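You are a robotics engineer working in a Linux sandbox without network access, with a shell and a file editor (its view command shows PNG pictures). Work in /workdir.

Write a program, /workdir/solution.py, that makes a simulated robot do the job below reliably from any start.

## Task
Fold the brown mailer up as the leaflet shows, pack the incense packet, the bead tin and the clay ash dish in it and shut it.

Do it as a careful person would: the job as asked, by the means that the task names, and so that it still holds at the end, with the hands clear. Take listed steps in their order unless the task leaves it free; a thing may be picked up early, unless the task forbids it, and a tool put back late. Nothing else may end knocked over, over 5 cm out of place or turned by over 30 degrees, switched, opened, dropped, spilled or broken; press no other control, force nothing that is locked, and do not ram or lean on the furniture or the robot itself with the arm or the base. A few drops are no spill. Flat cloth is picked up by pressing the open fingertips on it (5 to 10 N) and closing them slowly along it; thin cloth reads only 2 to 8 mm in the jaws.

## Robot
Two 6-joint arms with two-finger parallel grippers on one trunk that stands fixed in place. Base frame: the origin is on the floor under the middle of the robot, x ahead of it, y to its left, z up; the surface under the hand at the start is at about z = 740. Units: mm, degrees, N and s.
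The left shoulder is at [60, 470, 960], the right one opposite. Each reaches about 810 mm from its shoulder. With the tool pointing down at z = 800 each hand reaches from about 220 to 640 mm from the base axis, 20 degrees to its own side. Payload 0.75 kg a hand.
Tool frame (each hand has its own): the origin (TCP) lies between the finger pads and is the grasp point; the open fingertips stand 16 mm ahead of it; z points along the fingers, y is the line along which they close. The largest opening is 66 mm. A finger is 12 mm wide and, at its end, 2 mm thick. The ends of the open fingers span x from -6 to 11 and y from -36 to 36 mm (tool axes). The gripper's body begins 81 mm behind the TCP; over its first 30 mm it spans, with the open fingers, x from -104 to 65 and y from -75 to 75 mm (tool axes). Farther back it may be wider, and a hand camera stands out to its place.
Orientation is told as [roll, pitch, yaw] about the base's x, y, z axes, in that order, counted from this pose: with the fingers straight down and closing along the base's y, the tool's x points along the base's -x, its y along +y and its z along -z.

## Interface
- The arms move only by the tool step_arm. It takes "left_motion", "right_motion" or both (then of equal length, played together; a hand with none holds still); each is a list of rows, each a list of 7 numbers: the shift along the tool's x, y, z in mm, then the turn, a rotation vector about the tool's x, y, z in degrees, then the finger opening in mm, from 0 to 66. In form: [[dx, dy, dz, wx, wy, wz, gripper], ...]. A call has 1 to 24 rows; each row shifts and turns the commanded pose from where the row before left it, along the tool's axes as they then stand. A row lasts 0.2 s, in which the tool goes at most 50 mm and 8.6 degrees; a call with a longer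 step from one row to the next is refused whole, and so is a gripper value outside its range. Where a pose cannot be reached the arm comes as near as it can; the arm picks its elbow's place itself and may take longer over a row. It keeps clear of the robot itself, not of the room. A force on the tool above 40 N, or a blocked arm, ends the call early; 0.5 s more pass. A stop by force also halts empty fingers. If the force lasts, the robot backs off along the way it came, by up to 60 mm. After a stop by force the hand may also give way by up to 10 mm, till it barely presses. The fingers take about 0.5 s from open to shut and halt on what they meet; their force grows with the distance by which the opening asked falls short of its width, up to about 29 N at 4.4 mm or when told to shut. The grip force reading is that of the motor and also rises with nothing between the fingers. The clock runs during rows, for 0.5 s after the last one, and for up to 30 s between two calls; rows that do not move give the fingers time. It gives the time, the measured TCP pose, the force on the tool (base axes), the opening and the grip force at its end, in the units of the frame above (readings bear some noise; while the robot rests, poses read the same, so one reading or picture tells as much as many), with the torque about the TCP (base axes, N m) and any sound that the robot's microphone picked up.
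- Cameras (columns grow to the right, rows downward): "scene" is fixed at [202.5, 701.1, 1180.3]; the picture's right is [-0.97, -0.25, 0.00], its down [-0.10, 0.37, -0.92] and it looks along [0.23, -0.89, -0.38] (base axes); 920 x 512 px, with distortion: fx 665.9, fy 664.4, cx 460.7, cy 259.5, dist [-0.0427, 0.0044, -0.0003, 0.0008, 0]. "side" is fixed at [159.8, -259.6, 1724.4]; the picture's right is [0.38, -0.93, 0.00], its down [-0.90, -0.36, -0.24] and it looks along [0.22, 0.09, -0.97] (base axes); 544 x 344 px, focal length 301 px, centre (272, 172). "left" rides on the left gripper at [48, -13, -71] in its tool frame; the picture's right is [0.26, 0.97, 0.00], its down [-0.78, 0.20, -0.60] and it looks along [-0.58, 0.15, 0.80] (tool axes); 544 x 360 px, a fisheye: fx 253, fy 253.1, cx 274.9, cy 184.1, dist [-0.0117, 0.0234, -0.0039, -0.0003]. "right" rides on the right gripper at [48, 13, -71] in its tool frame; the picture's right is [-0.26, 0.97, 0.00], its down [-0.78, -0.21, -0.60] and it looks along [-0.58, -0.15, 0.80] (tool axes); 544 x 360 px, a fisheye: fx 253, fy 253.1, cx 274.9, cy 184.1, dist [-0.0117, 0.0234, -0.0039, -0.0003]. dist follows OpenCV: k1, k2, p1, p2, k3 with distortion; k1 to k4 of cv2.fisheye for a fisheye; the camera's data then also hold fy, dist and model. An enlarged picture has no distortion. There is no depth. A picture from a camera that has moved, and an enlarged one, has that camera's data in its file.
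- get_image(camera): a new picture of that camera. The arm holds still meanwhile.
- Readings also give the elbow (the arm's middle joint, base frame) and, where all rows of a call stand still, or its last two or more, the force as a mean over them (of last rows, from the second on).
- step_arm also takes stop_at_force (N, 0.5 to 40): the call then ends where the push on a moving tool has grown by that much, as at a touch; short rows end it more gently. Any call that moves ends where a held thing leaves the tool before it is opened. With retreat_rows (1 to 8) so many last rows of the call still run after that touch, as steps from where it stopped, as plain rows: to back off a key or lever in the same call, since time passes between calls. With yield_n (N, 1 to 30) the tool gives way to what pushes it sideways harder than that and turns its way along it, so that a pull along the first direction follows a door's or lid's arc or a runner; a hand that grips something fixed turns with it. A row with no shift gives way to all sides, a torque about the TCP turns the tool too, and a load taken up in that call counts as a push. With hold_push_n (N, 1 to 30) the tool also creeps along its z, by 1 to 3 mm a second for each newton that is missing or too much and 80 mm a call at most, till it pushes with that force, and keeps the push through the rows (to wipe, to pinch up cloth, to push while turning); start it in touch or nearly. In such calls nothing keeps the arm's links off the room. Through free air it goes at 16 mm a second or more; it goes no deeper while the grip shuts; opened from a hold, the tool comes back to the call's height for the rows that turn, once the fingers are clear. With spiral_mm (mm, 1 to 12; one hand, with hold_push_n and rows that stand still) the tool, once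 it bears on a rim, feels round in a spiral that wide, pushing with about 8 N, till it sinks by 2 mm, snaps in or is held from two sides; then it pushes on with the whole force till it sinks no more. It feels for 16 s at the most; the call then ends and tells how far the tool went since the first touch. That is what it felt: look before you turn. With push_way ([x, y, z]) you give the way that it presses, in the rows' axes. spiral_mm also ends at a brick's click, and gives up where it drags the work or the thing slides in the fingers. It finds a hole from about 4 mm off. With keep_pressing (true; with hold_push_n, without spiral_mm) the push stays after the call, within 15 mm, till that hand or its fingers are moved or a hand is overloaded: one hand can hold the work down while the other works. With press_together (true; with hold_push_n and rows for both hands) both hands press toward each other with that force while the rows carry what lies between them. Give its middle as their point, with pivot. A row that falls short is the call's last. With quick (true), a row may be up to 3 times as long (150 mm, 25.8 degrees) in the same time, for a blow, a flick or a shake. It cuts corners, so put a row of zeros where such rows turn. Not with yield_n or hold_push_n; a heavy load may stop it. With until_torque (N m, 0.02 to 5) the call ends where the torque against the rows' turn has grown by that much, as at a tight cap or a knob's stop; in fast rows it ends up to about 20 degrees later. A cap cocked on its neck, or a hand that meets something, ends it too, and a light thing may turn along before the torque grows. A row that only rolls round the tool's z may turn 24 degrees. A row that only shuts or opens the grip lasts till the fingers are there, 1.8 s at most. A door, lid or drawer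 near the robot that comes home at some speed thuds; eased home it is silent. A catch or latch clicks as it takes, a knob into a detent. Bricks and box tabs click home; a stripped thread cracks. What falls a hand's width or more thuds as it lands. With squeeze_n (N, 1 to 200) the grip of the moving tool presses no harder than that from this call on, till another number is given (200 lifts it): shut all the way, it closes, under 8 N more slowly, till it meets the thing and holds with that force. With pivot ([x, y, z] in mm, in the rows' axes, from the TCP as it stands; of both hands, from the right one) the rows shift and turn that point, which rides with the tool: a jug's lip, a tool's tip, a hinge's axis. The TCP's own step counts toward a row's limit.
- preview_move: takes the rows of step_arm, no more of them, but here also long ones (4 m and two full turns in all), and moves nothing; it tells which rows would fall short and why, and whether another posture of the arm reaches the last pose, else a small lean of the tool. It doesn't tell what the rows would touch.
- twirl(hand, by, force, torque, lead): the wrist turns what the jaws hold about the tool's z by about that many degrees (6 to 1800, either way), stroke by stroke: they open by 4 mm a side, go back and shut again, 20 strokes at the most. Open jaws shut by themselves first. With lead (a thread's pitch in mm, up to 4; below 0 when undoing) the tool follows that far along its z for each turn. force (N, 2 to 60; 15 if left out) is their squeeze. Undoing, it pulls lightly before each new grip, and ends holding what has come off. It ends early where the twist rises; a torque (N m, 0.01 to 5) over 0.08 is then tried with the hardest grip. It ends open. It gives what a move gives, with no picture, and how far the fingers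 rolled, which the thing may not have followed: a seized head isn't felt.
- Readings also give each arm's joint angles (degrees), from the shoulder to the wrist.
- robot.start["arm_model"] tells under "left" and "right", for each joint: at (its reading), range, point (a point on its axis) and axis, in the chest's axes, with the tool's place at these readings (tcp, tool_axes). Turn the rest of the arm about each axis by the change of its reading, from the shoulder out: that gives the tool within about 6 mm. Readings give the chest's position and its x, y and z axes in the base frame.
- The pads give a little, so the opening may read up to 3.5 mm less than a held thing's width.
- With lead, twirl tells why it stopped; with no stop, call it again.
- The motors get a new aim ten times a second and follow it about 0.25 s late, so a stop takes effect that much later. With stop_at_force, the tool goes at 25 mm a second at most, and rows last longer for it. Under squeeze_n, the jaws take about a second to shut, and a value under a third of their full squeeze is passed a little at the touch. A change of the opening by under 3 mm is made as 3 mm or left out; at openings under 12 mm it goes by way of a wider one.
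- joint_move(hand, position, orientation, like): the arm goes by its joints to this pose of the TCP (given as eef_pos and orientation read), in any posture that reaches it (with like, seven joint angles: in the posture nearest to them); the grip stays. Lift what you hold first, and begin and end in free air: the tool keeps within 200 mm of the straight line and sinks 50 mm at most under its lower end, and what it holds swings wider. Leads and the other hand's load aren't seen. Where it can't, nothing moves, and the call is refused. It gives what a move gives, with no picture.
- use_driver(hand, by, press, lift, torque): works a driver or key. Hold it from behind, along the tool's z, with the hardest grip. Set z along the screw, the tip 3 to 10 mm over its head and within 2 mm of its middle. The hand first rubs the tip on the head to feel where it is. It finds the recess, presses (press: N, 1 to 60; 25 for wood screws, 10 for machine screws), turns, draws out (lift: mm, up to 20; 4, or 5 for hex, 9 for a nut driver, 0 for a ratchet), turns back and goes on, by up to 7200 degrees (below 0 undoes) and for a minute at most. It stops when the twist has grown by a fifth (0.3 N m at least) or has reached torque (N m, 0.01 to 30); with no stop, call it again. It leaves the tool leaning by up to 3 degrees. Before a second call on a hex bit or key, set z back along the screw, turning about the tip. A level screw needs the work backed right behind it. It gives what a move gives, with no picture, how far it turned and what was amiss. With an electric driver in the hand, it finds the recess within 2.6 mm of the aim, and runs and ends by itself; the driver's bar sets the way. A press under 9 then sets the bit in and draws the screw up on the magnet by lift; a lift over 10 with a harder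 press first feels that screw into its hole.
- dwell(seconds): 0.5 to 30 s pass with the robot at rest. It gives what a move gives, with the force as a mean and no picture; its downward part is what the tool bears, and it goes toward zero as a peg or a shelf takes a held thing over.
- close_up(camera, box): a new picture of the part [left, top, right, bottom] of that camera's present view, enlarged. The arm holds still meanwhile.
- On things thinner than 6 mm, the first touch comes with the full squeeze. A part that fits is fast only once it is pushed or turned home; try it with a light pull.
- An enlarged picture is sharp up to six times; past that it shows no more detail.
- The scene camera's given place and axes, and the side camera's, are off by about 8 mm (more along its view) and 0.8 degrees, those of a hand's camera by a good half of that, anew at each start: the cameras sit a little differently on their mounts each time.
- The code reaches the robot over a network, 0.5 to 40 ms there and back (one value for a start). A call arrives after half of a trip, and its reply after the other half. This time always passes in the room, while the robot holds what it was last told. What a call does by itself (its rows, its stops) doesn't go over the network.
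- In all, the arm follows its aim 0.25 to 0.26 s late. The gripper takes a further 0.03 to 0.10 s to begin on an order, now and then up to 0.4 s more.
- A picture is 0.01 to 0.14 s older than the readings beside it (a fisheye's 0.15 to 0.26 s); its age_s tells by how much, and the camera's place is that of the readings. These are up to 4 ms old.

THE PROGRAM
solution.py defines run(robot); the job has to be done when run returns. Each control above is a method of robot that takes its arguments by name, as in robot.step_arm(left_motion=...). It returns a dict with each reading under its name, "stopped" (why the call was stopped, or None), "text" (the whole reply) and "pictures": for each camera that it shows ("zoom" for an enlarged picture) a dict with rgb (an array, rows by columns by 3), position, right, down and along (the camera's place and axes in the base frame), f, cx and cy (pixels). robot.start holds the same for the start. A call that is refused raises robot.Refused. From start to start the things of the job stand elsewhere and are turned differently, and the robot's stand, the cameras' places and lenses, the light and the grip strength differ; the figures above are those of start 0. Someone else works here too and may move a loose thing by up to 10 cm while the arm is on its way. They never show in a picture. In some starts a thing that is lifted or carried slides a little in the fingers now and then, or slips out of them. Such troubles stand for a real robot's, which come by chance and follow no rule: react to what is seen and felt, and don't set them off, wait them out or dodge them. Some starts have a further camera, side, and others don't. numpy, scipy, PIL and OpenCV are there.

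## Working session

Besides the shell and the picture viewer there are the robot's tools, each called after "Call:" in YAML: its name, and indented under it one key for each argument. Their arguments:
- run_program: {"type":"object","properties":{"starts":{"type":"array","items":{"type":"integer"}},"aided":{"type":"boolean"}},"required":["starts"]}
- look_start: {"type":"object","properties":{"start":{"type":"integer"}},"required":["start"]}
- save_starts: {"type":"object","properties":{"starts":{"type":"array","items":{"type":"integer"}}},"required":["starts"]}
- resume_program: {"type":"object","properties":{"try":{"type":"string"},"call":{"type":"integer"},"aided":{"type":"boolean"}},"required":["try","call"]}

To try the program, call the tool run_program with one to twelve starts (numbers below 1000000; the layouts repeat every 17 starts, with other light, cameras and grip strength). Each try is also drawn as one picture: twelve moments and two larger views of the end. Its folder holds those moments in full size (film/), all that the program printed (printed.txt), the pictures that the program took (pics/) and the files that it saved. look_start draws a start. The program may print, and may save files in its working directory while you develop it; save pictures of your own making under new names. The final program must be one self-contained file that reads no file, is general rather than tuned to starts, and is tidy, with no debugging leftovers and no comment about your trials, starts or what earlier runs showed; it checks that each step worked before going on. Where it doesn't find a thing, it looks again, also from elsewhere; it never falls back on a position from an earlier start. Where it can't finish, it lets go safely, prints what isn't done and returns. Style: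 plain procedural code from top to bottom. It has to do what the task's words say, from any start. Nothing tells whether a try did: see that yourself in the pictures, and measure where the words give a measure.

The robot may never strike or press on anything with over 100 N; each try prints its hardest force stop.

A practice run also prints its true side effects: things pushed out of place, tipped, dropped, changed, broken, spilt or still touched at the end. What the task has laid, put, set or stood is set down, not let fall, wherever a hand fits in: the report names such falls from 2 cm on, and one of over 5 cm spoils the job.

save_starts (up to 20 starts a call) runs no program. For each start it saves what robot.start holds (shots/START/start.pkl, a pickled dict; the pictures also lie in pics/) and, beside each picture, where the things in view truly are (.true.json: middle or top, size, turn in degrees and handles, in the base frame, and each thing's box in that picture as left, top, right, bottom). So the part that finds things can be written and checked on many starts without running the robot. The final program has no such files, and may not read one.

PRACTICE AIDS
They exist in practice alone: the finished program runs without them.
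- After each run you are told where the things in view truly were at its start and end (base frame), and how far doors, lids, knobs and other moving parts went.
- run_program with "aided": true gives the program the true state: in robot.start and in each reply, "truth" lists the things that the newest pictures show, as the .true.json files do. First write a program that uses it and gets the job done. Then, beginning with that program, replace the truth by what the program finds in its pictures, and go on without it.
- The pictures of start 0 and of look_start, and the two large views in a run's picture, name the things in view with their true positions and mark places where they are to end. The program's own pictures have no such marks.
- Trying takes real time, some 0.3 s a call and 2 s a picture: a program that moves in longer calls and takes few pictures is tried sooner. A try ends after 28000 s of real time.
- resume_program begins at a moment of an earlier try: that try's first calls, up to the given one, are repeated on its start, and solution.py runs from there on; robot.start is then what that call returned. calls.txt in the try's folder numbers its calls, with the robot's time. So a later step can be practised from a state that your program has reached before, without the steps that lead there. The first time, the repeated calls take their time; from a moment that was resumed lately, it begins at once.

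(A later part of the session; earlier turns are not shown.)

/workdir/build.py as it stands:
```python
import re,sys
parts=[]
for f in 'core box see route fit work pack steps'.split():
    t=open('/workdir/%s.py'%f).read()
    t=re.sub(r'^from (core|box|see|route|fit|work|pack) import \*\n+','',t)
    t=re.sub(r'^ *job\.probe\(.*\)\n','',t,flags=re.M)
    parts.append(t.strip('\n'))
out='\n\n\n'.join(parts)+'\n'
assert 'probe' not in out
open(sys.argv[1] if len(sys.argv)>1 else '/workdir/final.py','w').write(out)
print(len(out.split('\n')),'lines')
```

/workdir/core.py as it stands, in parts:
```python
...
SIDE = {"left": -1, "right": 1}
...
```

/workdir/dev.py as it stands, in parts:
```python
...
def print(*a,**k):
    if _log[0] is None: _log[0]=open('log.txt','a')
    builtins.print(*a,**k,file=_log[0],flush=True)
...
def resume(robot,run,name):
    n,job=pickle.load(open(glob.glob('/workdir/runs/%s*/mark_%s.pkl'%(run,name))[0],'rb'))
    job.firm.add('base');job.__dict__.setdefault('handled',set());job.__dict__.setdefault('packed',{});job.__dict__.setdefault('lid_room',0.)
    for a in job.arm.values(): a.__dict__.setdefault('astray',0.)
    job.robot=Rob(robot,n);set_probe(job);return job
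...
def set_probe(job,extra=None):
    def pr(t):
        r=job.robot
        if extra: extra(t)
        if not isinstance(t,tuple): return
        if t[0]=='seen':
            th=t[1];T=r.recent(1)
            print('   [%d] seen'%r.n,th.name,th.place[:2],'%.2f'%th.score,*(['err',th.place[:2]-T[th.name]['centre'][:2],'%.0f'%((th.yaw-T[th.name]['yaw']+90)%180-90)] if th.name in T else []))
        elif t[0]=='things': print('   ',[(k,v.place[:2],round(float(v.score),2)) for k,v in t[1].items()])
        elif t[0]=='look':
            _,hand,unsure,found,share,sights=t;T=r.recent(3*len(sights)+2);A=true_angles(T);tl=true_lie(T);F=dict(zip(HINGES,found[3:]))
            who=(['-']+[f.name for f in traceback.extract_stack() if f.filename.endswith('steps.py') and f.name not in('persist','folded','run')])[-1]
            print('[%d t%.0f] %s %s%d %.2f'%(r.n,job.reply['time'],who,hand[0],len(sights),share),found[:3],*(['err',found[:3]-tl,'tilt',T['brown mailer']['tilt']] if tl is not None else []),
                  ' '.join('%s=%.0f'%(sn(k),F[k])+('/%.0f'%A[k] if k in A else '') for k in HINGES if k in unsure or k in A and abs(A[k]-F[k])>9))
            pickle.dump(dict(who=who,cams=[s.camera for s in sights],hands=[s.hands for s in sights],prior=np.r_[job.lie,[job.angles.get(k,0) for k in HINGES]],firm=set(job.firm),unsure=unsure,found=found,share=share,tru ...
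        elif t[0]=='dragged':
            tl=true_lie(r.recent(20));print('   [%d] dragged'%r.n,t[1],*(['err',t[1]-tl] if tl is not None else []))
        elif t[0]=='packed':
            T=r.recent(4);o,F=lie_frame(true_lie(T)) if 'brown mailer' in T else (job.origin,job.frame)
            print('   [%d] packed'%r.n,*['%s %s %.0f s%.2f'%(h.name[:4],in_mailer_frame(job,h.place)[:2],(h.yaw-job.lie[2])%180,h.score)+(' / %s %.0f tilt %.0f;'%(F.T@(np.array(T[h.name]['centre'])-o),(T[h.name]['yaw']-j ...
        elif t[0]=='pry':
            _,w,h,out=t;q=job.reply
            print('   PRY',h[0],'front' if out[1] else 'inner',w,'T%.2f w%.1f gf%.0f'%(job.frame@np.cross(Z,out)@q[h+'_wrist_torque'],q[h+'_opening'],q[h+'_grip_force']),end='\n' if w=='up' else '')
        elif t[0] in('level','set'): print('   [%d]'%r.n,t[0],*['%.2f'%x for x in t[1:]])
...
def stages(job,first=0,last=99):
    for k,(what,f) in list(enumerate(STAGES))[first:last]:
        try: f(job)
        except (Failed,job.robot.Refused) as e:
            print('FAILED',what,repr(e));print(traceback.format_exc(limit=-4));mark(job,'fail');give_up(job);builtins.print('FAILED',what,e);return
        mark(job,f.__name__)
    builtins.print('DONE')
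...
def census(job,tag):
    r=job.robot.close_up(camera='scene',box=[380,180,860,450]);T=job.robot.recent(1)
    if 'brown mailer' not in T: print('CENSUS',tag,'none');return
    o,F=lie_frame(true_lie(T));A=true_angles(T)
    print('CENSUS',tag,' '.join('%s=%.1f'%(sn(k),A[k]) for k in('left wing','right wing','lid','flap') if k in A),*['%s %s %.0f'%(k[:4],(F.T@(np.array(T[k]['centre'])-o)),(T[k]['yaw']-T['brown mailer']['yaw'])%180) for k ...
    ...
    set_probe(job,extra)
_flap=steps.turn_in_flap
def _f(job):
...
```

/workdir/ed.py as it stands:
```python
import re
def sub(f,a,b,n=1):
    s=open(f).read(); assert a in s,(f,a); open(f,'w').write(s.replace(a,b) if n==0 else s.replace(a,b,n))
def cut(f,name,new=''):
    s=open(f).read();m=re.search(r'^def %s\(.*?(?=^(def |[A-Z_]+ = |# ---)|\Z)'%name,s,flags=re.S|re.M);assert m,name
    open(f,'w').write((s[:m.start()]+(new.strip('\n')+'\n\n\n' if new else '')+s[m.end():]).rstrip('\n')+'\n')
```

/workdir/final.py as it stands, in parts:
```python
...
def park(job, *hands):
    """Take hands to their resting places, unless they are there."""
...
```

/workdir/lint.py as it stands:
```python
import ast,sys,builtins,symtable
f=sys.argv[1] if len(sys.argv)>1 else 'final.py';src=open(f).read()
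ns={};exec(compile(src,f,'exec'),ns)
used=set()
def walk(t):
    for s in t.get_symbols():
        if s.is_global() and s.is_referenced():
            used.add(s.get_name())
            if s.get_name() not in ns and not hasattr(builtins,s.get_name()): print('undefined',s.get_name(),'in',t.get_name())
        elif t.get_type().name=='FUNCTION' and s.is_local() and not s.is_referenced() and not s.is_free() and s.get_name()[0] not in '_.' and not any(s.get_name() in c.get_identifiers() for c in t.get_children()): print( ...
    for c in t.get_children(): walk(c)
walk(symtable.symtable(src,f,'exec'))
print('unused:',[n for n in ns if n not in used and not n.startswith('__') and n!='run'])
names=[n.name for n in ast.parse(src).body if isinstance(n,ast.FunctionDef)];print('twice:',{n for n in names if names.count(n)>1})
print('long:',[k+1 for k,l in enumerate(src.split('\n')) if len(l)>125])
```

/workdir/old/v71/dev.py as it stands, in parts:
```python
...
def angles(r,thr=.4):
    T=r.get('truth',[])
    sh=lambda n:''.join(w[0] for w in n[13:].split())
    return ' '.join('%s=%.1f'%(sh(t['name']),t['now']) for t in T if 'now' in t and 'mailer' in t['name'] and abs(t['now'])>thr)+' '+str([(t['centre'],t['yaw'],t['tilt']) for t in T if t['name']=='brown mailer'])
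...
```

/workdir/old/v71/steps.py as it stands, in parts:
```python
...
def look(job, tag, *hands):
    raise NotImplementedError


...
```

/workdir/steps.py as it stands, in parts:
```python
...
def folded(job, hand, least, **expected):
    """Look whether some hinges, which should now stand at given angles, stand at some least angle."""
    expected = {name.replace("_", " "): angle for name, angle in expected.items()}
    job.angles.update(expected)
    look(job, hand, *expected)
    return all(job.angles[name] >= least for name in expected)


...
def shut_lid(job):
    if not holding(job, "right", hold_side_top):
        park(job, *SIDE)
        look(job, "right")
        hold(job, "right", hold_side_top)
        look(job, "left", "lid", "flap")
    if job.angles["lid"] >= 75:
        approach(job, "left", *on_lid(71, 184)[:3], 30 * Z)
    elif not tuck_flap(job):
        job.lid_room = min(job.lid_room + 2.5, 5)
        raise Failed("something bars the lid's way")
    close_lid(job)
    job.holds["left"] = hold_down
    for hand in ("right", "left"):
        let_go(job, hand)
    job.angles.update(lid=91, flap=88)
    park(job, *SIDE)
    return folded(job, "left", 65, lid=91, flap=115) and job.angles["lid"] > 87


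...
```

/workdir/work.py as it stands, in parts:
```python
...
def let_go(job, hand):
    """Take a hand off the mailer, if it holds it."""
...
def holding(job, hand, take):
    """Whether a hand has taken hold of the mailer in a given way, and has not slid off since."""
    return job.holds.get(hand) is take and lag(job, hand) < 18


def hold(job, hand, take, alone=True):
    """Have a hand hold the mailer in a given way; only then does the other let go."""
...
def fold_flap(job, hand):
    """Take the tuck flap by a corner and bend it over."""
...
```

```bash
cd /workdir && python3 - <<'E'
from ed import *
cut('steps.py','turn_in_flap','''
def steady(job, *unsure):
    """Unless it does so already, have the right hand hold the mailer while the left works on the lid."""
    if not holding(job, "right", hold_side_top):
        let_go(job, "right")
        park(job, *SIDE)
        look(job, "right")
        hold(job, "right", hold_side_top)
        look(job, "left", *unsure)


def turn_in_flap(job):
    steady(job)
    fold_flap(job, "left")
    return folded(job, "left", 42, flap=54)
''')
sub('steps.py','''    if not holding(job, "right", hold_side_top):
        park(job, *SIDE)
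        look(job, "right")
        hold(job, "right", hold_side_top)
        look(job, "left", "lid", "flap")
    if job.angles["lid"] >= 75:''','''    steady(job, "lid", "flap")
    if job.angles["lid"] >= 75:''')
E
cat > solution.py <<'E'
import sys; sys.path.insert(0,'/workdir')
from dev import *
def run(robot):
    job=resume(robot,'089_start3005','fold_wings')
    job.lid_room=-8
    _h=steps.hold_side_top
    _tk=steps.tuck_flap
    def tk(job):
        r=_tk(job)
        if not r: job.lid_room=0; print('JAM')
        return r
    steps.tuck_flap=tk
    stages(job,7,99); census(job,'end')
E
```

```text
(no output)
```

Call:
resume_program:
  try: "089_start3005"
  call: 559
  aided: true

```text
start 3005: the program ran to its end; ended at 1265 s after 127 calls; force stops 0; side effects: none; picture: runs/091_start3005/film.png
truly, at the start (base frame, mm): brown mailer middle [334.0, 12.0, 741.0], turned -72.0 degrees; incense packet middle [500.0, -375.0, 749.0], turned -170.0 degrees; brown mailer inside top [338.0, 13.0, 743.0], turned -72.0 degrees; bead tin middle [446.0, 296.0, 749.0], turned -21.0 degrees; clay ash dish middle [586.0, -210.0, 748.0], turned 59.0 degrees; brown mailer right front ear middle [290.0, -123.0, 741.0], turned to -0.0 degrees (shut 90.0, open 0.0); brown mailer left outer wall middle [295.0, 130.0, 741.0], turned to -0.0 degrees (shut 90.0, open 0.0); brown mailer left back ear middle [378.0, 146.0, 741.0], turned to 0.0 degrees (shut 90.0, open 0.0); brown mailer right wall top middle [384.0, -140.0, 741.0], turned to 0.0 degrees (shut 90.0, open 0.0); brown mailer right outer wall middle [373.0, -107.0, 741.0], turned to -0.0 degrees (shut 90.0, open 0.0); brown mailer back wall middle [415.0, 39.0, 741.0],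 turned to -0.0 degrees (shut 90.0, open 0.0); brown mailer right inner wall middle [395.0, -173.0, 741.0], turned to 0.0 degrees (shut 90.0, open 0.0); brown mailer left wall top middle [284.0, 164.0, 741.0], turned to 0.0 degrees (shut 90.0, open 0.0); brown mailer left front ear middle [219.0, 93.0, 741.0], turned to -0.0 degrees (shut 90.0, open 0.0); brown mailer left inner wall middle [273.0, 196.0, 741.0], turned to 0.0 degrees (shut 90.0, open 0.0); brown mailer front wall middle [253.0, -15.0, 741.0], turned to 0.0 degrees (shut 90.0, open 0.0)
truly, at the end (base frame, mm): brown mailer middle [383.0, 31.0, 741.0], turned -89.0 degrees; incense packet middle [379.0, 84.0, 752.0], turned 3.0 degrees; bead tin middle [410.0, -17.0, 752.0], turned -117.0 degrees; clay ash dish middle [371.0, 23.0, 751.0], turned 90.0 degrees; brown mailer left wall top middle [381.0, 121.0, 805.0], turned to 80.8 degrees (shut 90.0, open 0.0); brown mailer left front ear middle [350.0, 121.0, 772.0], turned to 89.5 degrees (shut 90.0, open 0.0); brown mailer left outer wall middle [381.0, 125.0, 773.0], turned to 89.6 degrees (shut 90.0, open 0.0); clay bough middle [425.0, -455.0, 784.0], turned 0.0 degrees; brown mailer left inner wall middle [381.0, 118.0, 775.0], turned to 98.4 degrees (shut 90.0, open 0.0); brown mailer left lid wing middle [382.0, 113.0, 779.0], turned to 91.1 degrees (shut 90.0, open 0.0); clay trunk middle [370.0, -513.0, 810.0], turned -90.0 degrees; brown mailer left back ear middle [410.0, 122.0, 771.0], turned to 89.5 degrees (shut 90.0, open 0.0); brown mailer right wall top middle [385.0, -59.0, 804.0], turned to 93.1 degrees (shut 90.0, open 0.0); clay wreath middle [467.0, -513.0, 809.0], turned 0.0 degrees; pegged painting block middle [425.0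, -485.0, 756.0], turned -90.0 degrees; brown mailer right front ear middle [354.0, -60.0, 772.0], turned to 89.5 degrees (shut 90.0, open 0.0)
truly, parts that move: brown mailer right front ear turns from 90 (shut) to 0 (open) degrees: -0 at the start, -32.4 to 151.1 on the way, 89.5 at the end; brown mailer left outer wall turns from 90 (shut) to 0 (open) degrees: -0 at the start, -0.2 to 90.4 on the way, 89.6 at the end; brown mailer left back ear turns from 90 (shut) to 0 (open) degrees: 0 at the start, -30.5 to 146.3 on the way, 89.5 at the end; brown mailer right wall top turns from 90 (shut) to 0 (open) degrees: 0 at the start, -0.8 to 99.1 on the way, 93.1 at the end; brown mailer right outer wall turns from 90 (shut) to 0 (open) degrees: -0 at the start, -0.2 to 90.4 on the way, 89.6 at the end; brown mailer back wall turns from 90 (shut) to 0 (open) degrees: -0 at the start, -0 to 92.5 on the way, 91.2 at the end; brown mailer right inner wall turns from 90 (shut) to 0 (open) degrees: 0 at the start, 0 to 110.8 on the way, 86.2 at the end; brown mailer left wall top turns from 90 (shut) to 0 (open) degrees: 0 at the start, -1 to 98 on the way, 80.8 at the end
Not yet done: shut the lid (something bars the lid's way)
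DONE
```

```bash
cd /workdir && cat runs/091_start3005/log.txt | cut -c1-200
```

```text
[564 t1085] steady r2 0.93 [379.4  30.6 -90.7] err [-0.6  1.6  0.3] tilt 0 
   [569] level -0.01
[573 t1097] steady l2 0.87 [380.5  31.3 -90.5] err [0.5 1.3 0.5] tilt 0 
[588 t1134] turn_in_flap l2 0.91 [381.7  31.1 -91.3] err [0.7 1.1 0.7] tilt 0 flap=61/54 rt=83/94 ri=97/86
CENSUS pre lw=91.4 rw=92.2 lid=0.9 ince [-53.   -1.8  12. ] 92 bead [49.1 26.7 12. ] 153 clay [  8.4 -11.7  11. ] 179
LID (0, 55, 38) front=90 back=89 flap=55 lw=91 rt=94 rw=92 [-0.7 -1.1  1. ] -0.7242747723966119 tilt 0
       l aim [ 18.   43.9 192.9] at [ 16.1  44.3 194.1] rot 0.2 F [-0.1 -0.5 -0.8] g 33.7 0.1
       r aim [81.6 -7.4 71.5] at [79.7 -7.4 69.7] rot 0.5 F [ 0.4  0.8 13.2] g 61.5 0.1
LID (6, 76, 38) front=90 back=89 lid=5 flap=74 lw=91 rt=94 rw=96 [-0.7 -1.1  1. ] -0.7242747723966119 tilt 0
       l aim [ 18.   28.7 176.4] at [ 16.8  29.8 181. ] rot 0.5 F [-2.3 -0.1  1.9] g 39.4 0.0
       r aim [81.6 -7.4 71.5] at [79.7 -7.5 69.6] rot 0.5 F [ 0.1  0.5 12.6] g 61.5 0.1
LID (14, 98, 38) front=90 back=90 lid=9 flap=99 lw=91 rt=94 rw=101 [-0.7 -1.1  2. ] -0.7242747723966119 tilt 0
       l aim [ 18.   16.5 155.1] at [ 17.4  18.6 159.7] rot 0.7 F [1.7 4.  4.5] g 42.8 0.4
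       r aim [81.6 -7.4 71.5] at [79.6 -7.6 69.6] rot 0.5 F [-0.2  1.4 13.4] g 61.5 0.1
LID (24, 114, 36) front=90 back=90 lid=10 flap=115 lw=91 rt=94 rw=102 [-0.7 -1.1  2. ] 0.27572522760338813 tilt 0
       l aim [ 18.    7.7 137.6] at [ 16.1  18.8 148. ] rot 2.1 F [ 1.2  9.3 14.8] g 40.5 4.7
       r aim [81.6 -7.4 71.5] at [79.3 -7.9 69.6] rot 0.6 F [-0.2  1.5 12.8] g 61.5 0.1
JAM
!! [610] Not yet done: shut the lid (something bars the lid's way)
[618 t1174] shut l2 0.89 [383.6  32.  -89. ] err [ 0.6  1.  -0. ] tilt 0 lid=0/-1 flap=64/64 rt=83/93
[623 t1183] steady r2 0.91 [383.4  31.6 -88.7] err [0.4 0.6 0.3] tilt 0 rt=83/93 ri=97/86
   [628] level -0.16
[632 t1195] steady l2 0.89 [383.7  31.7 -88.9] err [0.7 0.7 0.1] tilt 0 lid=1/-1 flap=61/64 rt=83/93 ri=97/86
CENSUS pre lw=91.2 rw=88.8 lid=-1.3 ince [-53.   -2.1  12. ] 92 bead [49.5 27.1 12. ] 152 clay [  7.8 -12.1  11. ] 179
LID (0, 55, 38) front=90 back=90 flap=64 lw=91 rt=93 rw=89 [-0.7 -0.7  1. ] -0.07338545979638411 tilt 0
       l aim [ 18.   43.9 192.9] at [ 18.6  43.7 194.6] rot 0.3 F [ 3.4  2.4 -0.3] g 33.7 0.3
       r aim [91.6 -5.9 71.5] at [91.2 -5.5 70.4] rot 0.3 F [ 0.8 -0.7 15.3] g 61.5 0.0
LID (6, 76, 38) front=90 back=90 lid=4 flap=77 lw=91 rt=93 rw=89 [-0.7 -0.7  1. ] -0.07338545979638411 tilt 0
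       l aim [ 18.   28.7 176.4] at [ 17.3  28.8 178.5] rot 0.2 F [1.4 1.8 0.4] g 40.5 0.0
       r aim [91.6 -5.9 71.5] at [91.2 -5.4 70.4] rot 0.3 F [ 1.7 -0.2 14.3] g 61.5 0.1
LID (14, 98, 38) front=90 back=91 lid=10 flap=101 lw=91 rt=93 rw=89 [-0.7 -0.7  1. ] -0.07338545979638411 tilt 0
       l aim [ 18.   16.5 155.1] at [ 17.8  15.1 156.2] rot 0.2 F [1.6 1.  1.8] g 40.5 0.1
       r aim [91.6 -5.9 71.5] at [91.2 -5.4 70.4] rot 0.3 F [ 1.  -0.9 14.9] g 61.5 0.0
LID (24, 114, 36) front=90 back=91 lid=17 flap=115 lw=91 rt=93 rw=89 [-0.7 -0.7  1. ] -0.07338545979638411 tilt 0
       l aim [ 18.    7.7 137.6] at [ 18.3   8.6 142. ] rot 0.7 F [0.  1.6 4.7] g 37.7 1.0
       r aim [91.6 -5.9 71.5] at [91.2 -5.4 70.4] rot 0.3 F [ 1.5  0.7 15.6] g 61.5 0.1
LID (38, 120, 33) front=90 back=91 lid=30 flap=120 lw=91 rt=93 rw=89 [-0.7 -0.7  1. ] -0.07338545979638411 tilt 0
       l aim [ 18.   -4.5 122. ] at [ 18.5  -4.1 126. ] rot 0.7 F [-1.5  0.1  3.6] g 37.1 3.8
       r aim [91.6 -5.9 71.5] at [91.1 -5.3 70.4] rot 0.3 F [ 1.4 -1.  15. ] g 61.5 0.0
LID (52, 120, 31) front=90 back=91 lid=48 flap=122 lw=91 rt=93 rw=89 [-0.7 -0.7  1. ] -0.07338545979638411 tilt 0
       l aim [ 18.  -14.8 105.5] at [ 19.8 -16.  106.4] rot 0.4 F [2.1 0.8 4.5] g 37.1 3.2
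       r aim [91.6 -5.9 71.5] at [91.2 -5.3 70.4] rot 0.3 F [ 1.  -0.1 14.8] g 61.5 0.1
LID (62, 117, 29) front=90 back=91 lid=60 flap=117 lw=91 rt=93 rw=89 [-0.7 -0.7  1. ] -0.07338545979638411 tilt 0
       l aim [ 18.  -20.6  93.2] at [ 19.9 -23.9  92.4] rot 0.4 F [-1.6 -2.4  5. ] g 38.4 2.5
       r aim [91.6 -5.9 71.5] at [91.2 -5.3 70.4] rot 0.3 F [ 1.3 -0.3 13.3] g 61.5 0.1
LID (71, 112, 27) front=90 back=91 lid=69 flap=112 lw=91 rt=93 rw=89 [-0.7 -0.7  1. ] -0.07338545979638411 tilt 0
       l aim [ 18.  -22.9  81. ] at [ 20.9 -25.9  80.4] rot 0.6 F [ 1.9 -0.6  3.6] g 43.9 3.2
       r aim [91.6 -5.9 71.5] at [91.1 -5.3 70.4] rot 0.3 F [ 1.1 -0.2 14.3] g 61.5 0.1
[684 t1261] shut_lid l2 0.94 [381.2  32.8 -88.8] err [-1.8  1.8  0.2] tilt 0 lid=90/91 flap=87/88 rt=83/93
== mark shut call 685 t 1264.9 cpu 9
CENSUS end lw=91.1 ince [-53.1  -3.1  12. ] 92 bead [48.5 26.2 12. ] 152 clay [  7.8 -12.1  11. ] 179
```

```bash
cd /workdir && python3 build.py solution.py && python3 lint.py | grep -v local; python3 -c "import ast;ast.parse(open('solution.py').read())" && cp solution.py cand_092.py && diff cand_088.py solution.py; awk 'length>120' solution.py | wc -l
```

```text
2181 lines
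unused: []
twice: set()
long: []
148c148
<                           carrying=False, handled=set(), packed={}, clicks=0)
---
>                           carrying=False, handled=set(), packed={}, clicks=0, lid_room=0.0)
277a278,282
> def lag(job, hand):
>     """How far a hand's fingertips are from their aim."""
>     return np.linalg.norm(aim_pose(job, hand)[0] - tip_pose(job, hand)[0])
> 
> 
1119c1124
<     return job.holds.get(hand) is take and np.linalg.norm(aim_pose(job, hand)[0] - tip_pose(job, hand)[0]) < 18
---
>     return job.holds.get(hand) is take and lag(job, hand) < 18
1508,1511d1512
< def on_side_top(hand):
<     return np.array([88.5 * SIDE[hand], -6, 71.5]), from_side(hand, 67), 62
< 
< 
1514c1515
<     p, R, grip = on_side_top(hand)
---
>     p, R, grip = np.array([(89 + job.lid_room) * SIDE[hand], -6, 71.5]), from_side(hand, 67), 62
1524c1525
<         if np.linalg.norm(aim_pose(job, hand)[0] - tip_pose(job, hand)[0]) > 2.5:
---
>         if lag(job, hand) > 2.5:
1575c1576,1579
<     """Bring the lid down by its front corner, from where it stands, the tuck flap bent in behind the front wall."""
---
>     """Bring the lid down by its front corner, from where it stands, the tuck flap bent in behind the front wall.
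> 
>     Where something bars the lid's way, the hand goes back as it came.
>     """
1578,1579c1582,1584
<     approach(job, "left", *round_corner(lid, min(job.angles["flap"], 100) - 20, reach)[:3], 30 * Z)
<     for station in stations:
---
>     start = round_corner(lid, min(job.angles["flap"], 100) - 20, reach)[:3]
>     approach(job, "left", *start, 30 * Z)
>     for count, station in enumerate(stations):
1581a1587,1591
>         if lag(job, "left") > 12:
>             move(job, "left", [round_corner(*passed) for passed in stations[:count][::-1]] + [start], step=7)
>             leave(job, "left", 30 * Z)
>             return False
>     return True
2077a2088,2097
> def steady(job, *unsure):
>     """Unless it does so already, have the right hand hold the mailer while the left works on the lid."""
>     if not holding(job, "right", hold_side_top):
>         let_go(job, "right")
>         park(job, *SIDE)
>         look(job, "right")
>         hold(job, "right", hold_side_top)
>         look(job, "left", *unsure)
> 
> 
2079,2082c2099
<     park(job, *SIDE)
<     look(job, "right")
<     hold(job, "right", hold_side_top)
<     look(job, "left")
---
>     steady(job)
2088,2093c2105,2106
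<     if not holding(job, "right", hold_side_top):
<         hold(job, "right", hold_side_top)
<         look(job, "left", "lid", "flap")
<     if job.angles["lid"] < 75:
<         tuck_flap(job)
<     else:
---
>     steady(job, "lid", "flap")
>     if job.angles["lid"] >= 75:
2094a2108,2110
>     elif not tuck_flap(job):
>         job.lid_room = min(job.lid_room + 2.5, 5)
>         raise Failed("something bars the lid's way")
0
```

Call:
run_program:
  starts: [4012,4013,4014,4015,4016,4017,4018,4019,4020,4021,4022,4023]

```text
start 4012: the program ran to its end; ended at 1209 s after 631 calls; force stops 0; side effects: none; picture: runs/092_start4012/film.png
truly, at the start (base frame, mm): brown mailer middle [348.0, -112.0, 741.0], turned -73.0 degrees; incense packet middle [291.0, -353.0, 749.0], turned -23.0 degrees; brown mailer inside top [352.0, -111.0, 743.0], turned -73.0 degrees; bead tin middle [506.0, 200.0, 749.0], turned -76.0 degrees; clay ash dish middle [519.0, -359.0, 748.0], turned -7.0 degrees; clay bough middle [425.0, -505.0, 784.0], turned 0.0 degrees; brown mailer right inner wall middle [406.0, -297.0, 741.0], turned to 0.0 degrees (shut 90.0, open 0.0); brown mailer left back ear middle [394.0, 22.0, 741.0], turned to 0.0 degrees (shut 90.0, open 0.0); brown mailer left outer wall middle [310.0, 7.0, 741.0], turned to -0.0 degrees (shut 90.0, open 0.0); brown mailer left wall top middle [300.0, 41.0, 741.0], turned to 0.0 degrees (shut 90.0, open 0.0); brown mailer right wall top middle [395.0, -264.0, 741.0], turned to 0.0 degrees (shut 90.0, open 0.0); brown mailer left inner wall middle [290.0, 73.0, 741.0], turned to 0.0 degrees (shut 90.0, open 0.0); clay wreath middle [467.0, -563.0, 809.0], turned 0.0 degrees; brown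 mailer right outer wall middle [385.0, -231.0, 741.0], turned to -0.0 degrees (shut 90.0, open 0.0); brown mailer left lid wing middle [478.0, 39.0, 741.0], turned to 0.0 degrees (shut 90.0, open 0.0); brown mailer right back ear middle [462.0, -195.0, 741.0], turned to 0.0 degrees (shut 90.0, open 0.0)
truly, at the end (base frame, mm): brown mailer middle [371.0, 35.0, 741.0], turned -92.0 degrees; incense packet middle [383.0, 85.0, 752.0], turned 169.0 degrees; brown mailer inside top [375.0, 34.0, 743.0], turned -92.0 degrees; clay ash dish middle [357.0, 26.0, 751.0], turned 79.0 degrees; brown mailer left wall top middle [375.0, 125.0, 805.0], turned to 83.1 degrees (shut 90.0, open 0.0); brown mailer left front ear middle [344.0, 126.0, 772.0], turned to 89.5 degrees (shut 90.0, open 0.0); brown mailer left outer wall middle [375.0, 128.0, 773.0], turned to 89.6 degrees (shut 90.0, open 0.0); brown mailer left lid wing middle [375.0, 116.0, 779.0], turned to 90.8 degrees (shut 90.0, open 0.0); brown mailer left inner wall middle [375.0, 121.0, 774.0], turned to 96.2 degrees (shut 90.0, open 0.0); brown mailer left back ear middle [404.0, 123.0, 771.0], turned to 89.5 degrees (shut 90.0, open 0.0); brown mailer right wall top middle [367.0, -56.0, 805.0], turned to 80.3 degrees (shut 90.0, open 0.0); clay bough middle [425.0, -505.0, 784.0], turned 0.0 degrees; brown mailer right front ear middle [337.0, -54.0, 772.0], turned to 89.5 degrees (shut 90.0, open 0.0); brown mailer right outer wall middle [367.0, -59.0, 773.0], turned to 89.6 degrees (shut 90.0, open 0.0); brown mailer lid middle [371.0, 35.0, 802.0], turned to 91.3 degrees (shut 90.0, open 0.0); clay trunk middle [370.0, -563.0, 810.0], turned -90.0 degrees
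truly, parts that move: brown mailer right inner wall turns from 90 (shut) to 0 (open) degrees: 0 at the start, 0 to 103.6 on the way, 98.9 at the end; brown mailer left back ear turns from 90 (shut) to 0 (open) degrees: 0 at the start, -31.7 to 147.7 on the way, 89.5 at the end; brown mailer left outer wall turns from 90 (shut) to 0 (open) degrees: -0 at the start, -0.5 to 90.4 on the way, 89.6 at the end; brown mailer left wall top turns from 90 (shut) to 0 (open) degrees: 0 at the start, -0.7 to 99 on the way, 83.1 at the end; brown mailer right wall top turns from 90 (shut) to 0 (open) degrees: 0 at the start, -0.8 to 98.1 on the way, 80.3 at the end; brown mailer left inner wall turns from 90 (shut) to 0 (open) degrees: 0 at the start, 0 to 109.6 on the way, 96.2 at the end; brown mailer right outer wall turns from 90 (shut) to 0 (open) degrees: -0 at the start, -0.2 to 90.4 on the way, 89.6 at the end; brown mailer left lid wing turns from 90 (shut) to 0 (open) degrees: 0 at the start, -0.7 to 153.4 on the way, 90.8 at the end
The mailer is folded, packed and shut.

start 4013: the program ran to its end; ended at 1214 s after 637 calls; force stops 0; side effects: none; picture: runs/092_start4013/film.png
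truly, at the start (base frame, mm): brown mailer middle [376.0, -113.0, 741.0], turned -66.0 degrees; incense packet middle [413.0, -413.0, 749.0], turned -134.0 degrees; brown mailer inside top [380.0, -112.0, 743.0], turned -66.0 degrees; bead tin middle [515.0, 221.0, 749.0], turned 30.0 degrees; clay ash dish middle [558.0, -275.0, 748.0], turned -139.0 degrees; brown mailer left wall top middle [310.0, 32.0, 741.0], turned to 0.0 degrees (shut 90.0, open 0.0); brown mailer left outer wall middle [325.0, 1.0, 741.0], turned to -0.0 degrees (shut 90.0, open 0.0); brown mailer left inner wall middle [296.0, 64.0, 741.0], turned to 0.0 degrees (shut 90.0, open 0.0); brown mailer left back ear middle [406.0, 25.0, 741.0], turned to 0.0 degrees (shut 90.0, open 0.0); brown mailer left front ear middle [253.0, -44.0, 741.0], turned to -0.0 degrees (shut 90.0, open 0.0); brown mailer right inner wall middle [456.0, -290.0, 741.0], turned to 0.0 degrees (shut 90.0, open 0.0); brown mailer left lid wing middle [487.0, 53.0, 741.0], turned to 0.0 degrees (shut 90.0, open 0.0); brown mailer right wall top middle [442.0, -259.0, 741.0], turned to 0.0 degrees (shut 90.0, open 0.0); clay bough middle [475.0, -505.0, 784.0], turned 0.0 degrees; brown mailer right front ear middle [346.0, -251.0, 741.0], turned to -0.0 degrees (shut 90.0, open 0.0); brown mailer back wall middle [454.0, -78.0, 741.0], turned to -0.0 degrees (shut 90.0, open 0.0)
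truly, at the end (base frame, mm): brown mailer middle [389.0, 33.0, 741.0], turned -90.0 degrees; incense packet middle [390.0, 81.0, 752.0], turned -7.0 degrees; brown mailer inside top [393.0, 33.0, 743.0], turned -90.0 degrees; bead tin middle [413.0, -15.0, 752.0], turned -69.0 degrees; clay ash dish middle [369.0, 19.0, 751.0], turned -48.0 degrees; brown mailer left wall top middle [388.0, 124.0, 805.0], turned to 82.6 degrees (shut 90.0, open 0.0); brown mailer left front ear middle [358.0, 123.0, 772.0], turned to 89.5 degrees (shut 90.0, open 0.0); brown mailer left outer wall middle [388.0, 127.0, 773.0], turned to 89.6 degrees (shut 90.0, open 0.0); brown mailer left lid wing middle [389.0, 115.0, 779.0], turned to 91.3 degrees (shut 90.0, open 0.0); brown mailer left inner wall middle [388.0, 120.0, 774.0], turned to 96.7 degrees (shut 90.0, open 0.0); brown mailer left back ear middle [418.0, 124.0, 771.0], turned to 89.5 degrees (shut 90.0, open 0.0); brown mailer right wall top middle [390.0, -57.0, 805.0], turned to 84.3 degrees (shut 90.0, open 0.0); brown mailer right front ear middle [359.0, -57.0, 772.0], turned to 89.5 degrees (shut 90.0, open 0.0); brown mailer lid middle [389.0, 33.0, 802.0], turned to 91.4 degrees (shut 90.0, open 0.0); brown mailer right outer wall middle [390.0, -60.0, 773.0], turned to 89.6 degrees (shut 90.0, open 0.0); clay bough middle [475.0, -505.0, 784.0], turned 0.0 degrees
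truly, parts that move: brown mailer left wall top turns from 90 (shut) to 0 (open) degrees: 0 at the start, -0.8 to 98.8 on the way, 82.6 at the end; brown mailer left outer wall turns from 90 (shut) to 0 (open) degrees: -0 at the start, -0.7 to 90.4 on the way, 89.6 at the end; brown mailer left inner wall turns from 90 (shut) to 0 (open) degrees: 0 at the start, 0 to 109.8 on the way, 96.7 at the end; brown mailer left back ear turns from 90 (shut) to 0 (open) degrees: 0 at the start, -31 to 146.2 on the way, 89.5 at the end; brown mailer left front ear turns from 90 (shut) to 0 (open) degrees: -0 at the start, -39.4 to 148.2 on the way, 89.5 at the end; brown mailer right inner wall turns from 90 (shut) to 0 (open) degrees: 0 at the start, 0 to 101.2 on the way, 95 at the end; brown mailer left lid wing turns from 90 (shut) to 0 (open) degrees: 0 at the start, -1.1 to 154.2 on the way, 91.3 at the end; brown mailer right wall top turns from 90 (shut) to 0 (open) degrees: 0 at the start, -1.1 to 98 on the way, 84.3 at the end
The mailer is folded, packed and shut.

start 4014: the program ran to its end; ended at 1228 s after 653 calls; force stops 0; side effects: none; picture: runs/092_start4014/film.png
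truly, at the start (base frame, mm): brown mailer middle [361.0, 95.0, 741.0], turned -79.0 degrees; incense packet middle [426.0, -223.0, 749.0], turned -178.0 degrees; brown mailer inside top [365.0, 96.0, 743.0], turned -79.0 degrees; bead tin middle [434.0, 375.0, 749.0], turned 172.0 degrees; clay ash dish middle [540.0, -129.0, 748.0], turned 169.0 degrees; brown mailer left outer wall middle [338.0, 218.0, 741.0], turned to -0.0 degrees (shut 90.0, open 0.0); brown mailer left back ear middle [423.0, 223.0, 741.0], turned to 0.0 degrees (shut 90.0, open 0.0); brown mailer left wall top middle [331.0, 252.0, 741.0], turned to 0.0 degrees (shut 90.0, open 0.0); brown mailer left inner wall middle [325.0, 286.0, 741.0], turned to 0.0 degrees (shut 90.0, open 0.0); brown mailer back wall middle [445.0, 111.0, 741.0], turned to -0.0 degrees (shut 90.0, open 0.0); brown mailer left front ear middle [257.0, 191.0, 741.0], turned to -0.0 degrees (shut 90.0, open 0.0); brown mailer right wall top middle [391.0, -62.0, 741.0], turned to 0.0 degrees (shut 90.0, open 0.0); brown mailer right inner wall middle [397.0, -95.0, 741.0], turned to 0.0 degrees (shut 90.0, open 0.0); brown mailer right front ear middle [300.0, -32.0, 741.0], turned to -0.0 degrees (shut 90.0, open 0.0); brown mailer right outer wall middle [384.0, -28.0, 741.0], turned to -0.0 degrees (shut 90.0, open 0.0); brown mailer front wall middle [277.0, 79.0, 741.0], turned to 0.0 degrees (shut 90.0, open 0.0)
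truly, at the end (base frame, mm): brown mailer middle [401.0, 43.0, 741.0], turned -91.0 degrees; incense packet middle [411.0, 93.0, 752.0], turned -11.0 degrees; clay ash dish middle [387.0, 31.0, 751.0], turned -88.0 degrees; clay trunk middle [420.0, -413.0, 810.0], turned -90.0 degrees; brown mailer left wall top middle [402.0, 133.0, 805.0], turned to 84.6 degrees (shut 90.0, open 0.0); clay bough middle [475.0, -355.0, 784.0], turned 0.0 degrees; brown mailer left front ear middle [371.0, 133.0, 772.0], turned to 89.5 degrees (shut 90.0, open 0.0); brown mailer left outer wall middle [402.0, 137.0, 773.0], turned to 89.6 degrees (shut 90.0, open 0.0); brown mailer left lid wing middle [403.0, 124.0, 779.0], turned to 91.8 degrees (shut 90.0, open 0.0); brown mailer left inner wall middle [401.0, 129.0, 774.0], turned to 94.7 degrees (shut 90.0, open 0.0); clay wreath middle [517.0, -413.0, 809.0], turned 0.0 degrees; brown mailer left back ear middle [431.0, 133.0, 771.0], turned to 89.5 degrees (shut 90.0, open 0.0); pegged painting block middle [475.0, -385.0, 756.0], turned -90.0 degrees; brown mailer right wall top middle [400.0, -47.0, 805.0], turned to 82.3 degrees (shut 90.0, open 0.0); brown mailer lid middle [401.0, 43.0, 802.0], turned to 91.3 degrees (shut 90.0, open 0.0); brown mailer right front ear middle [369.0, -47.0, 772.0], turned to 89.5 degrees (shut 90.0, open 0.0)
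truly, parts that move: brown mailer left outer wall turns from 90 (shut) to 0 (open) degrees: -0 at the start, -0.2 to 90.4 on the way, 89.6 at the end; brown mailer left back ear turns from 90 (shut) to 0 (open) degrees: 0 at the start, -30.8 to 148.6 on the way, 89.5 at the end; brown mailer left wall top turns from 90 (shut) to 0 (open) degrees: 0 at the start, -0.9 to 98.9 on the way, 84.6 at the end; brown mailer left inner wall turns from 90 (shut) to 0 (open) degrees: 0 at the start, 0 to 101 on the way, 94.7 at the end; brown mailer back wall turns from 90 (shut) to 0 (open) degrees: -0 at the start, -0.1 to 96.5 on the way, 91.2 at the end; brown mailer left front ear turns from 90 (shut) to 0 (open) degrees: -0 at the start, -32.9 to 147.4 on the way, 89.5 at the end; brown mailer right wall top turns from 90 (shut) to 0 (open) degrees: 0 at the start, -1.1 to 99 on the way, 82.3 at the end; brown mailer right inner wall turns from 90 (shut) to 0 (open) degrees: 0 at the start, 0 to 101.6 on the way, 97 at the end
The mailer is folded, packed and shut.

start 4015: the program ran to its end; ended at 1154 s after 602 calls; force stops 0; side effects: none; picture: runs/092_start4015/film.png
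truly, at the start (base frame, mm): brown mailer middle [313.0, -116.0, 741.0], turned -90.0 degrees; incense packet middle [515.0, -301.0, 749.0], turned 11.0 degrees; brown mailer inside top [317.0, -116.0, 743.0], turned -90.0 degrees; bead tin middle [448.0, 181.0, 749.0], turned 47.0 degrees; clay ash dish middle [577.0, -416.0, 748.0], turned 150.0 degrees; brown mailer left outer wall middle [313.0, 9.0, 741.0], turned to -0.0 degrees (shut 90.0, open 0.0); brown mailer left wall top middle [313.0, 44.0, 741.0], turned to 0.0 degrees (shut 90.0, open 0.0); brown mailer left front ear middle [229.0, -2.0, 741.0], turned to -0.0 degrees (shut 90.0, open 0.0); brown mailer left inner wall middle [313.0, 78.0, 741.0], turned to 0.0 degrees (shut 90.0, open 0.0); brown mailer left back ear middle [397.0, -2.0, 741.0], turned to 0.0 degrees (shut 90.0, open 0.0); brown mailer front wall middle [228.0, -116.0, 741.0], turned to -0.0 degrees (shut 90.0, open 0.0); brown mailer back wall middle [399.0, -116.0, 741.0], turned to -0.0 degrees (shut 90.0, open 0.0); brown mailer left lid wing middle [483.0, -11.0, 741.0], turned to 0.0 degrees (shut 90.0, open 0.0); brown mailer lid middle [483.0, -116.0, 741.0], turned to -0.0 degrees (shut 90.0, open 0.0); brown mailer right wall top middle [313.0, -276.0, 741.0], turned to 0.0 degrees (shut 90.0, open 0.0); brown mailer right inner wall middle [313.0, -310.0, 741.0], turned to 0.0 degrees (shut 90.0, open 0.0)
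truly, at the end (base frame, mm): brown mailer middle [375.0, 36.0, 741.0], turned -92.0 degrees; incense packet middle [378.0, 89.0, 752.0], turned -3.0 degrees; brown mailer inside top [379.0, 36.0, 743.0], turned -92.0 degrees; bead tin middle [400.0, -12.0, 752.0], turned -35.0 degrees; clay ash dish middle [359.0, 26.0, 751.0], turned 178.0 degrees; brown mailer left wall top middle [378.0, 126.0, 805.0], turned to 81.7 degrees (shut 90.0, open 0.0); brown mailer left front ear middle [347.0, 127.0, 772.0], turned to 89.5 degrees (shut 90.0, open 0.0); brown mailer left outer wall middle [378.0, 129.0, 773.0], turned to 89.6 degrees (shut 90.0, open 0.0); brown mailer left inner wall middle [378.0, 122.0, 775.0], turned to 97.6 degrees (shut 90.0, open 0.0); brown mailer left lid wing middle [379.0, 117.0, 779.0], turned to 93.2 degrees (shut 90.0, open 0.0); brown mailer left back ear middle [407.0, 125.0, 771.0], turned to 89.5 degrees (shut 90.0, open 0.0); brown mailer right wall top middle [371.0, -54.0, 805.0], turned to 81.5 degrees (shut 90.0, open 0.0); brown mailer lid middle [375.0, 36.0, 802.0], turned to 91.3 degrees (shut 90.0, open 0.0); brown mailer right front ear middle [341.0, -53.0, 772.0], turned to 89.5 degrees (shut 90.0, open 0.0); brown mailer right outer wall middle [371.0, -58.0, 773.0], turned to 89.6 degrees (shut 90.0, open 0.0); brown mailer right inner wall middle [372.0, -50.0, 775.0], turned to 97.8 degrees (shut 90.0, open 0.0)
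truly, parts that move: brown mailer left outer wall turns from 90 (shut) to 0 (open) degrees: -0 at the start, -0.2 to 90.4 on the way, 89.6 at the end; brown mailer left wall top turns from 90 (shut) to 0 (open) degrees: 0 at the start, -0.8 to 99 on the way, 81.7 at the end; brown mailer left front ear turns from 90 (shut) to 0 (open) degrees: -0 at the start, -38.3 to 149.3 on the way, 89.5 at the end; brown mailer left inner wall turns from 90 (shut) to 0 (open) degrees: 0 at the start, 0 to 109.9 on the way, 97.6 at the end; brown mailer left back ear turns from 90 (shut) to 0 (open) degrees: 0 at the start, -31 to 148.9 on the way, 89.5 at the end; brown mailer front wall turns from 90 (shut) to 0 (open) degrees: -0 at the start, -0 to 151.3 on the way, 89.2 at the end; brown mailer back wall turns from 90 (shut) to 0 (open) degrees: -0 at the start, -0.1 to 92.5 on the way, 91.2 at the end; brown mailer left lid wing turns from 90 (shut) to 0 (open) degrees: 0 at the start, 0 to 157.1 on the way, 93.2 at the end
The mailer is folded, packed and shut.

start 4016: the program ran to its end; ended at 1142 s after 599 calls; force stops 0; side effects: none; picture: runs/092_start4016/film.png
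truly, at the start (base frame, mm): brown mailer middle [373.0, -67.0, 741.0], turned -77.0 degrees; incense packet middle [321.0, -357.0, 749.0], turned 145.0 degrees; brown mailer inside top [377.0, -66.0, 743.0], turned -77.0 degrees; bead tin middle [567.0, 291.0, 749.0], turned 32.0 degrees; clay ash dish middle [567.0, -237.0, 748.0], turned -143.0 degrees; clay bough middle [475.0, -405.0, 784.0], turned 0.0 degrees; brown mailer right inner wall middle [418.0, -256.0, 741.0], turned to 0.0 degrees (shut 90.0, open 0.0); clay trunk middle [420.0, -463.0, 810.0], turned -90.0 degrees; brown mailer right wall top middle [410.0, -222.0, 741.0], turned to 0.0 degrees (shut 90.0, open 0.0); brown mailer left outer wall middle [345.0, 55.0, 741.0], turned to -0.0 degrees (shut 90.0, open 0.0); clay wreath middle [517.0, -463.0, 809.0], turned 0.0 degrees; brown mailer left wall top middle [337.0, 89.0, 741.0], turned to 0.0 degrees (shut 90.0, open 0.0); brown mailer right outer wall middle [402.0, -188.0, 741.0], turned to -0.0 degrees (shut 90.0, open 0.0); brown mailer left back ear middle [429.0, 63.0, 741.0], turned to 0.0 degrees (shut 90.0, open 0.0); brown mailer left inner wall middle [329.0, 122.0, 741.0], turned to 0.0 degrees (shut 90.0, open 0.0); brown mailer left front ear middle [265.0, 25.0, 741.0], turned to -0.0 degrees (shut 90.0, open 0.0)
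truly, at the end (base frame, mm): brown mailer middle [375.0, 38.0, 741.0], turned -92.0 degrees; incense packet middle [381.0, 83.0, 752.0], turned 170.0 degrees; brown mailer inside top [379.0, 37.0, 743.0], turned -92.0 degrees; bead tin middle [400.0, -11.0, 752.0], turned -23.0 degrees; clay ash dish middle [362.0, 24.0, 751.0], turned -101.0 degrees; brown mailer left wall top middle [378.0, 128.0, 805.0], turned to 81.2 degrees (shut 90.0, open 0.0); clay trunk middle [420.0, -463.0, 810.0], turned -90.0 degrees; brown mailer left front ear middle [348.0, 129.0, 772.0], turned to 89.5 degrees (shut 90.0, open 0.0); brown mailer left outer wall middle [378.0, 131.0, 773.0], turned to 89.6 degrees (shut 90.0, open 0.0); brown mailer left inner wall middle [378.0, 124.0, 775.0], turned to 98.0 degrees (shut 90.0, open 0.0); clay bough middle [475.0, -405.0, 784.0], turned 0.0 degrees; brown mailer left lid wing middle [379.0, 118.0, 779.0], turned to 93.6 degrees (shut 90.0, open 0.0); brown mailer left back ear middle [408.0, 127.0, 771.0], turned to 89.5 degrees (shut 90.0, open 0.0); brown mailer right wall top middle [372.0, -53.0, 805.0], turned to 84.1 degrees (shut 90.0, open 0.0); pegged painting block middle [475.0, -435.0, 756.0], turned -90.0 degrees; clay wreath middle [517.0, -463.0, 809.0], turned 0.0 degrees
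truly, parts that move: brown mailer right inner wall turns from 90 (shut) to 0 (open) degrees: 0 at the start, 0 to 101.7 on the way, 95.2 at the end; brown mailer right wall top turns from 90 (shut) to 0 (open) degrees: 0 at the start, -0.8 to 98.5 on the way, 84.1 at the end; brown mailer left outer wall turns from 90 (shut) to 0 (open) degrees: -0 at the start, -0.2 to 90.4 on the way, 89.6 at the end; brown mailer left wall top turns from 90 (shut) to 0 (open) degrees: 0 at the start, -0.8 to 98.9 on the way, 81.2 at the end; brown mailer right outer wall turns from 90 (shut) to 0 (open) degrees: -0 at the start, -0.2 to 90.4 on the way, 89.6 at the end; brown mailer left back ear turns from 90 (shut) to 0 (open) degrees: 0 at the start, -31.1 to 148.6 on the way, 89.5 at the end; brown mailer left inner wall turns from 90 (shut) to 0 (open) degrees: 0 at the start, 0 to 110.1 on the way, 98 at the end; brown mailer left front ear turns from 90 (shut) to 0 (open) degrees: -0 at the start, -32.5 to 151.8 on the way, 89.5 at the end
The mailer is folded, packed and shut.

start 4017: the program ran to its end; ended at 1215 s after 645 calls; force stops 0; side effects: none; picture: runs/092_start4017/film.png
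truly, at the start (base frame, mm): brown mailer middle [373.0, -81.0, 741.0], turned -129.0 degrees; incense packet middle [365.0, -324.0, 749.0], turned 22.0 degrees; brown mailer inside top [376.0, -84.0, 743.0], turned -129.0 degrees; bead tin middle [345.0, 230.0, 749.0], turned 26.0 degrees; clay ash dish middle [496.0, -353.0, 748.0], turned -57.0 degrees; brown mailer right back ear middle [367.0, -222.0, 741.0], turned to 0.0 degrees (shut 90.0, open 0.0); brown mailer right lid wing middle [439.0, -270.0, 741.0], turned to 0.0 degrees (shut 90.0, open 0.0); clay bough middle [425.0, -505.0, 784.0], turned 0.0 degrees; brown mailer right inner wall middle [251.0, -232.0, 741.0], turned to 0.0 degrees (shut 90.0, open 0.0); brown mailer right wall top middle [273.0, -205.0, 741.0], turned to 0.0 degrees (shut 90.0, open 0.0); clay trunk middle [370.0, -563.0, 810.0], turned -90.0 degrees; brown mailer right outer wall middle [295.0, -178.0, 741.0], turned to -0.0 degrees (shut 90.0, open 0.0); brown mailer left front ear middle [380.0, 60.0, 741.0], turned to -0.0 degrees (shut 90.0, open 0.0); brown mailer front wall middle [307.0, -27.0, 741.0], turned to 0.0 degrees (shut 90.0, open 0.0); brown mailer left outer wall middle [452.0, 16.0, 741.0], turned to -0.0 degrees (shut 90.0, open 0.0); clay wreath middle [467.0, -563.0, 809.0], turned 0.0 degrees
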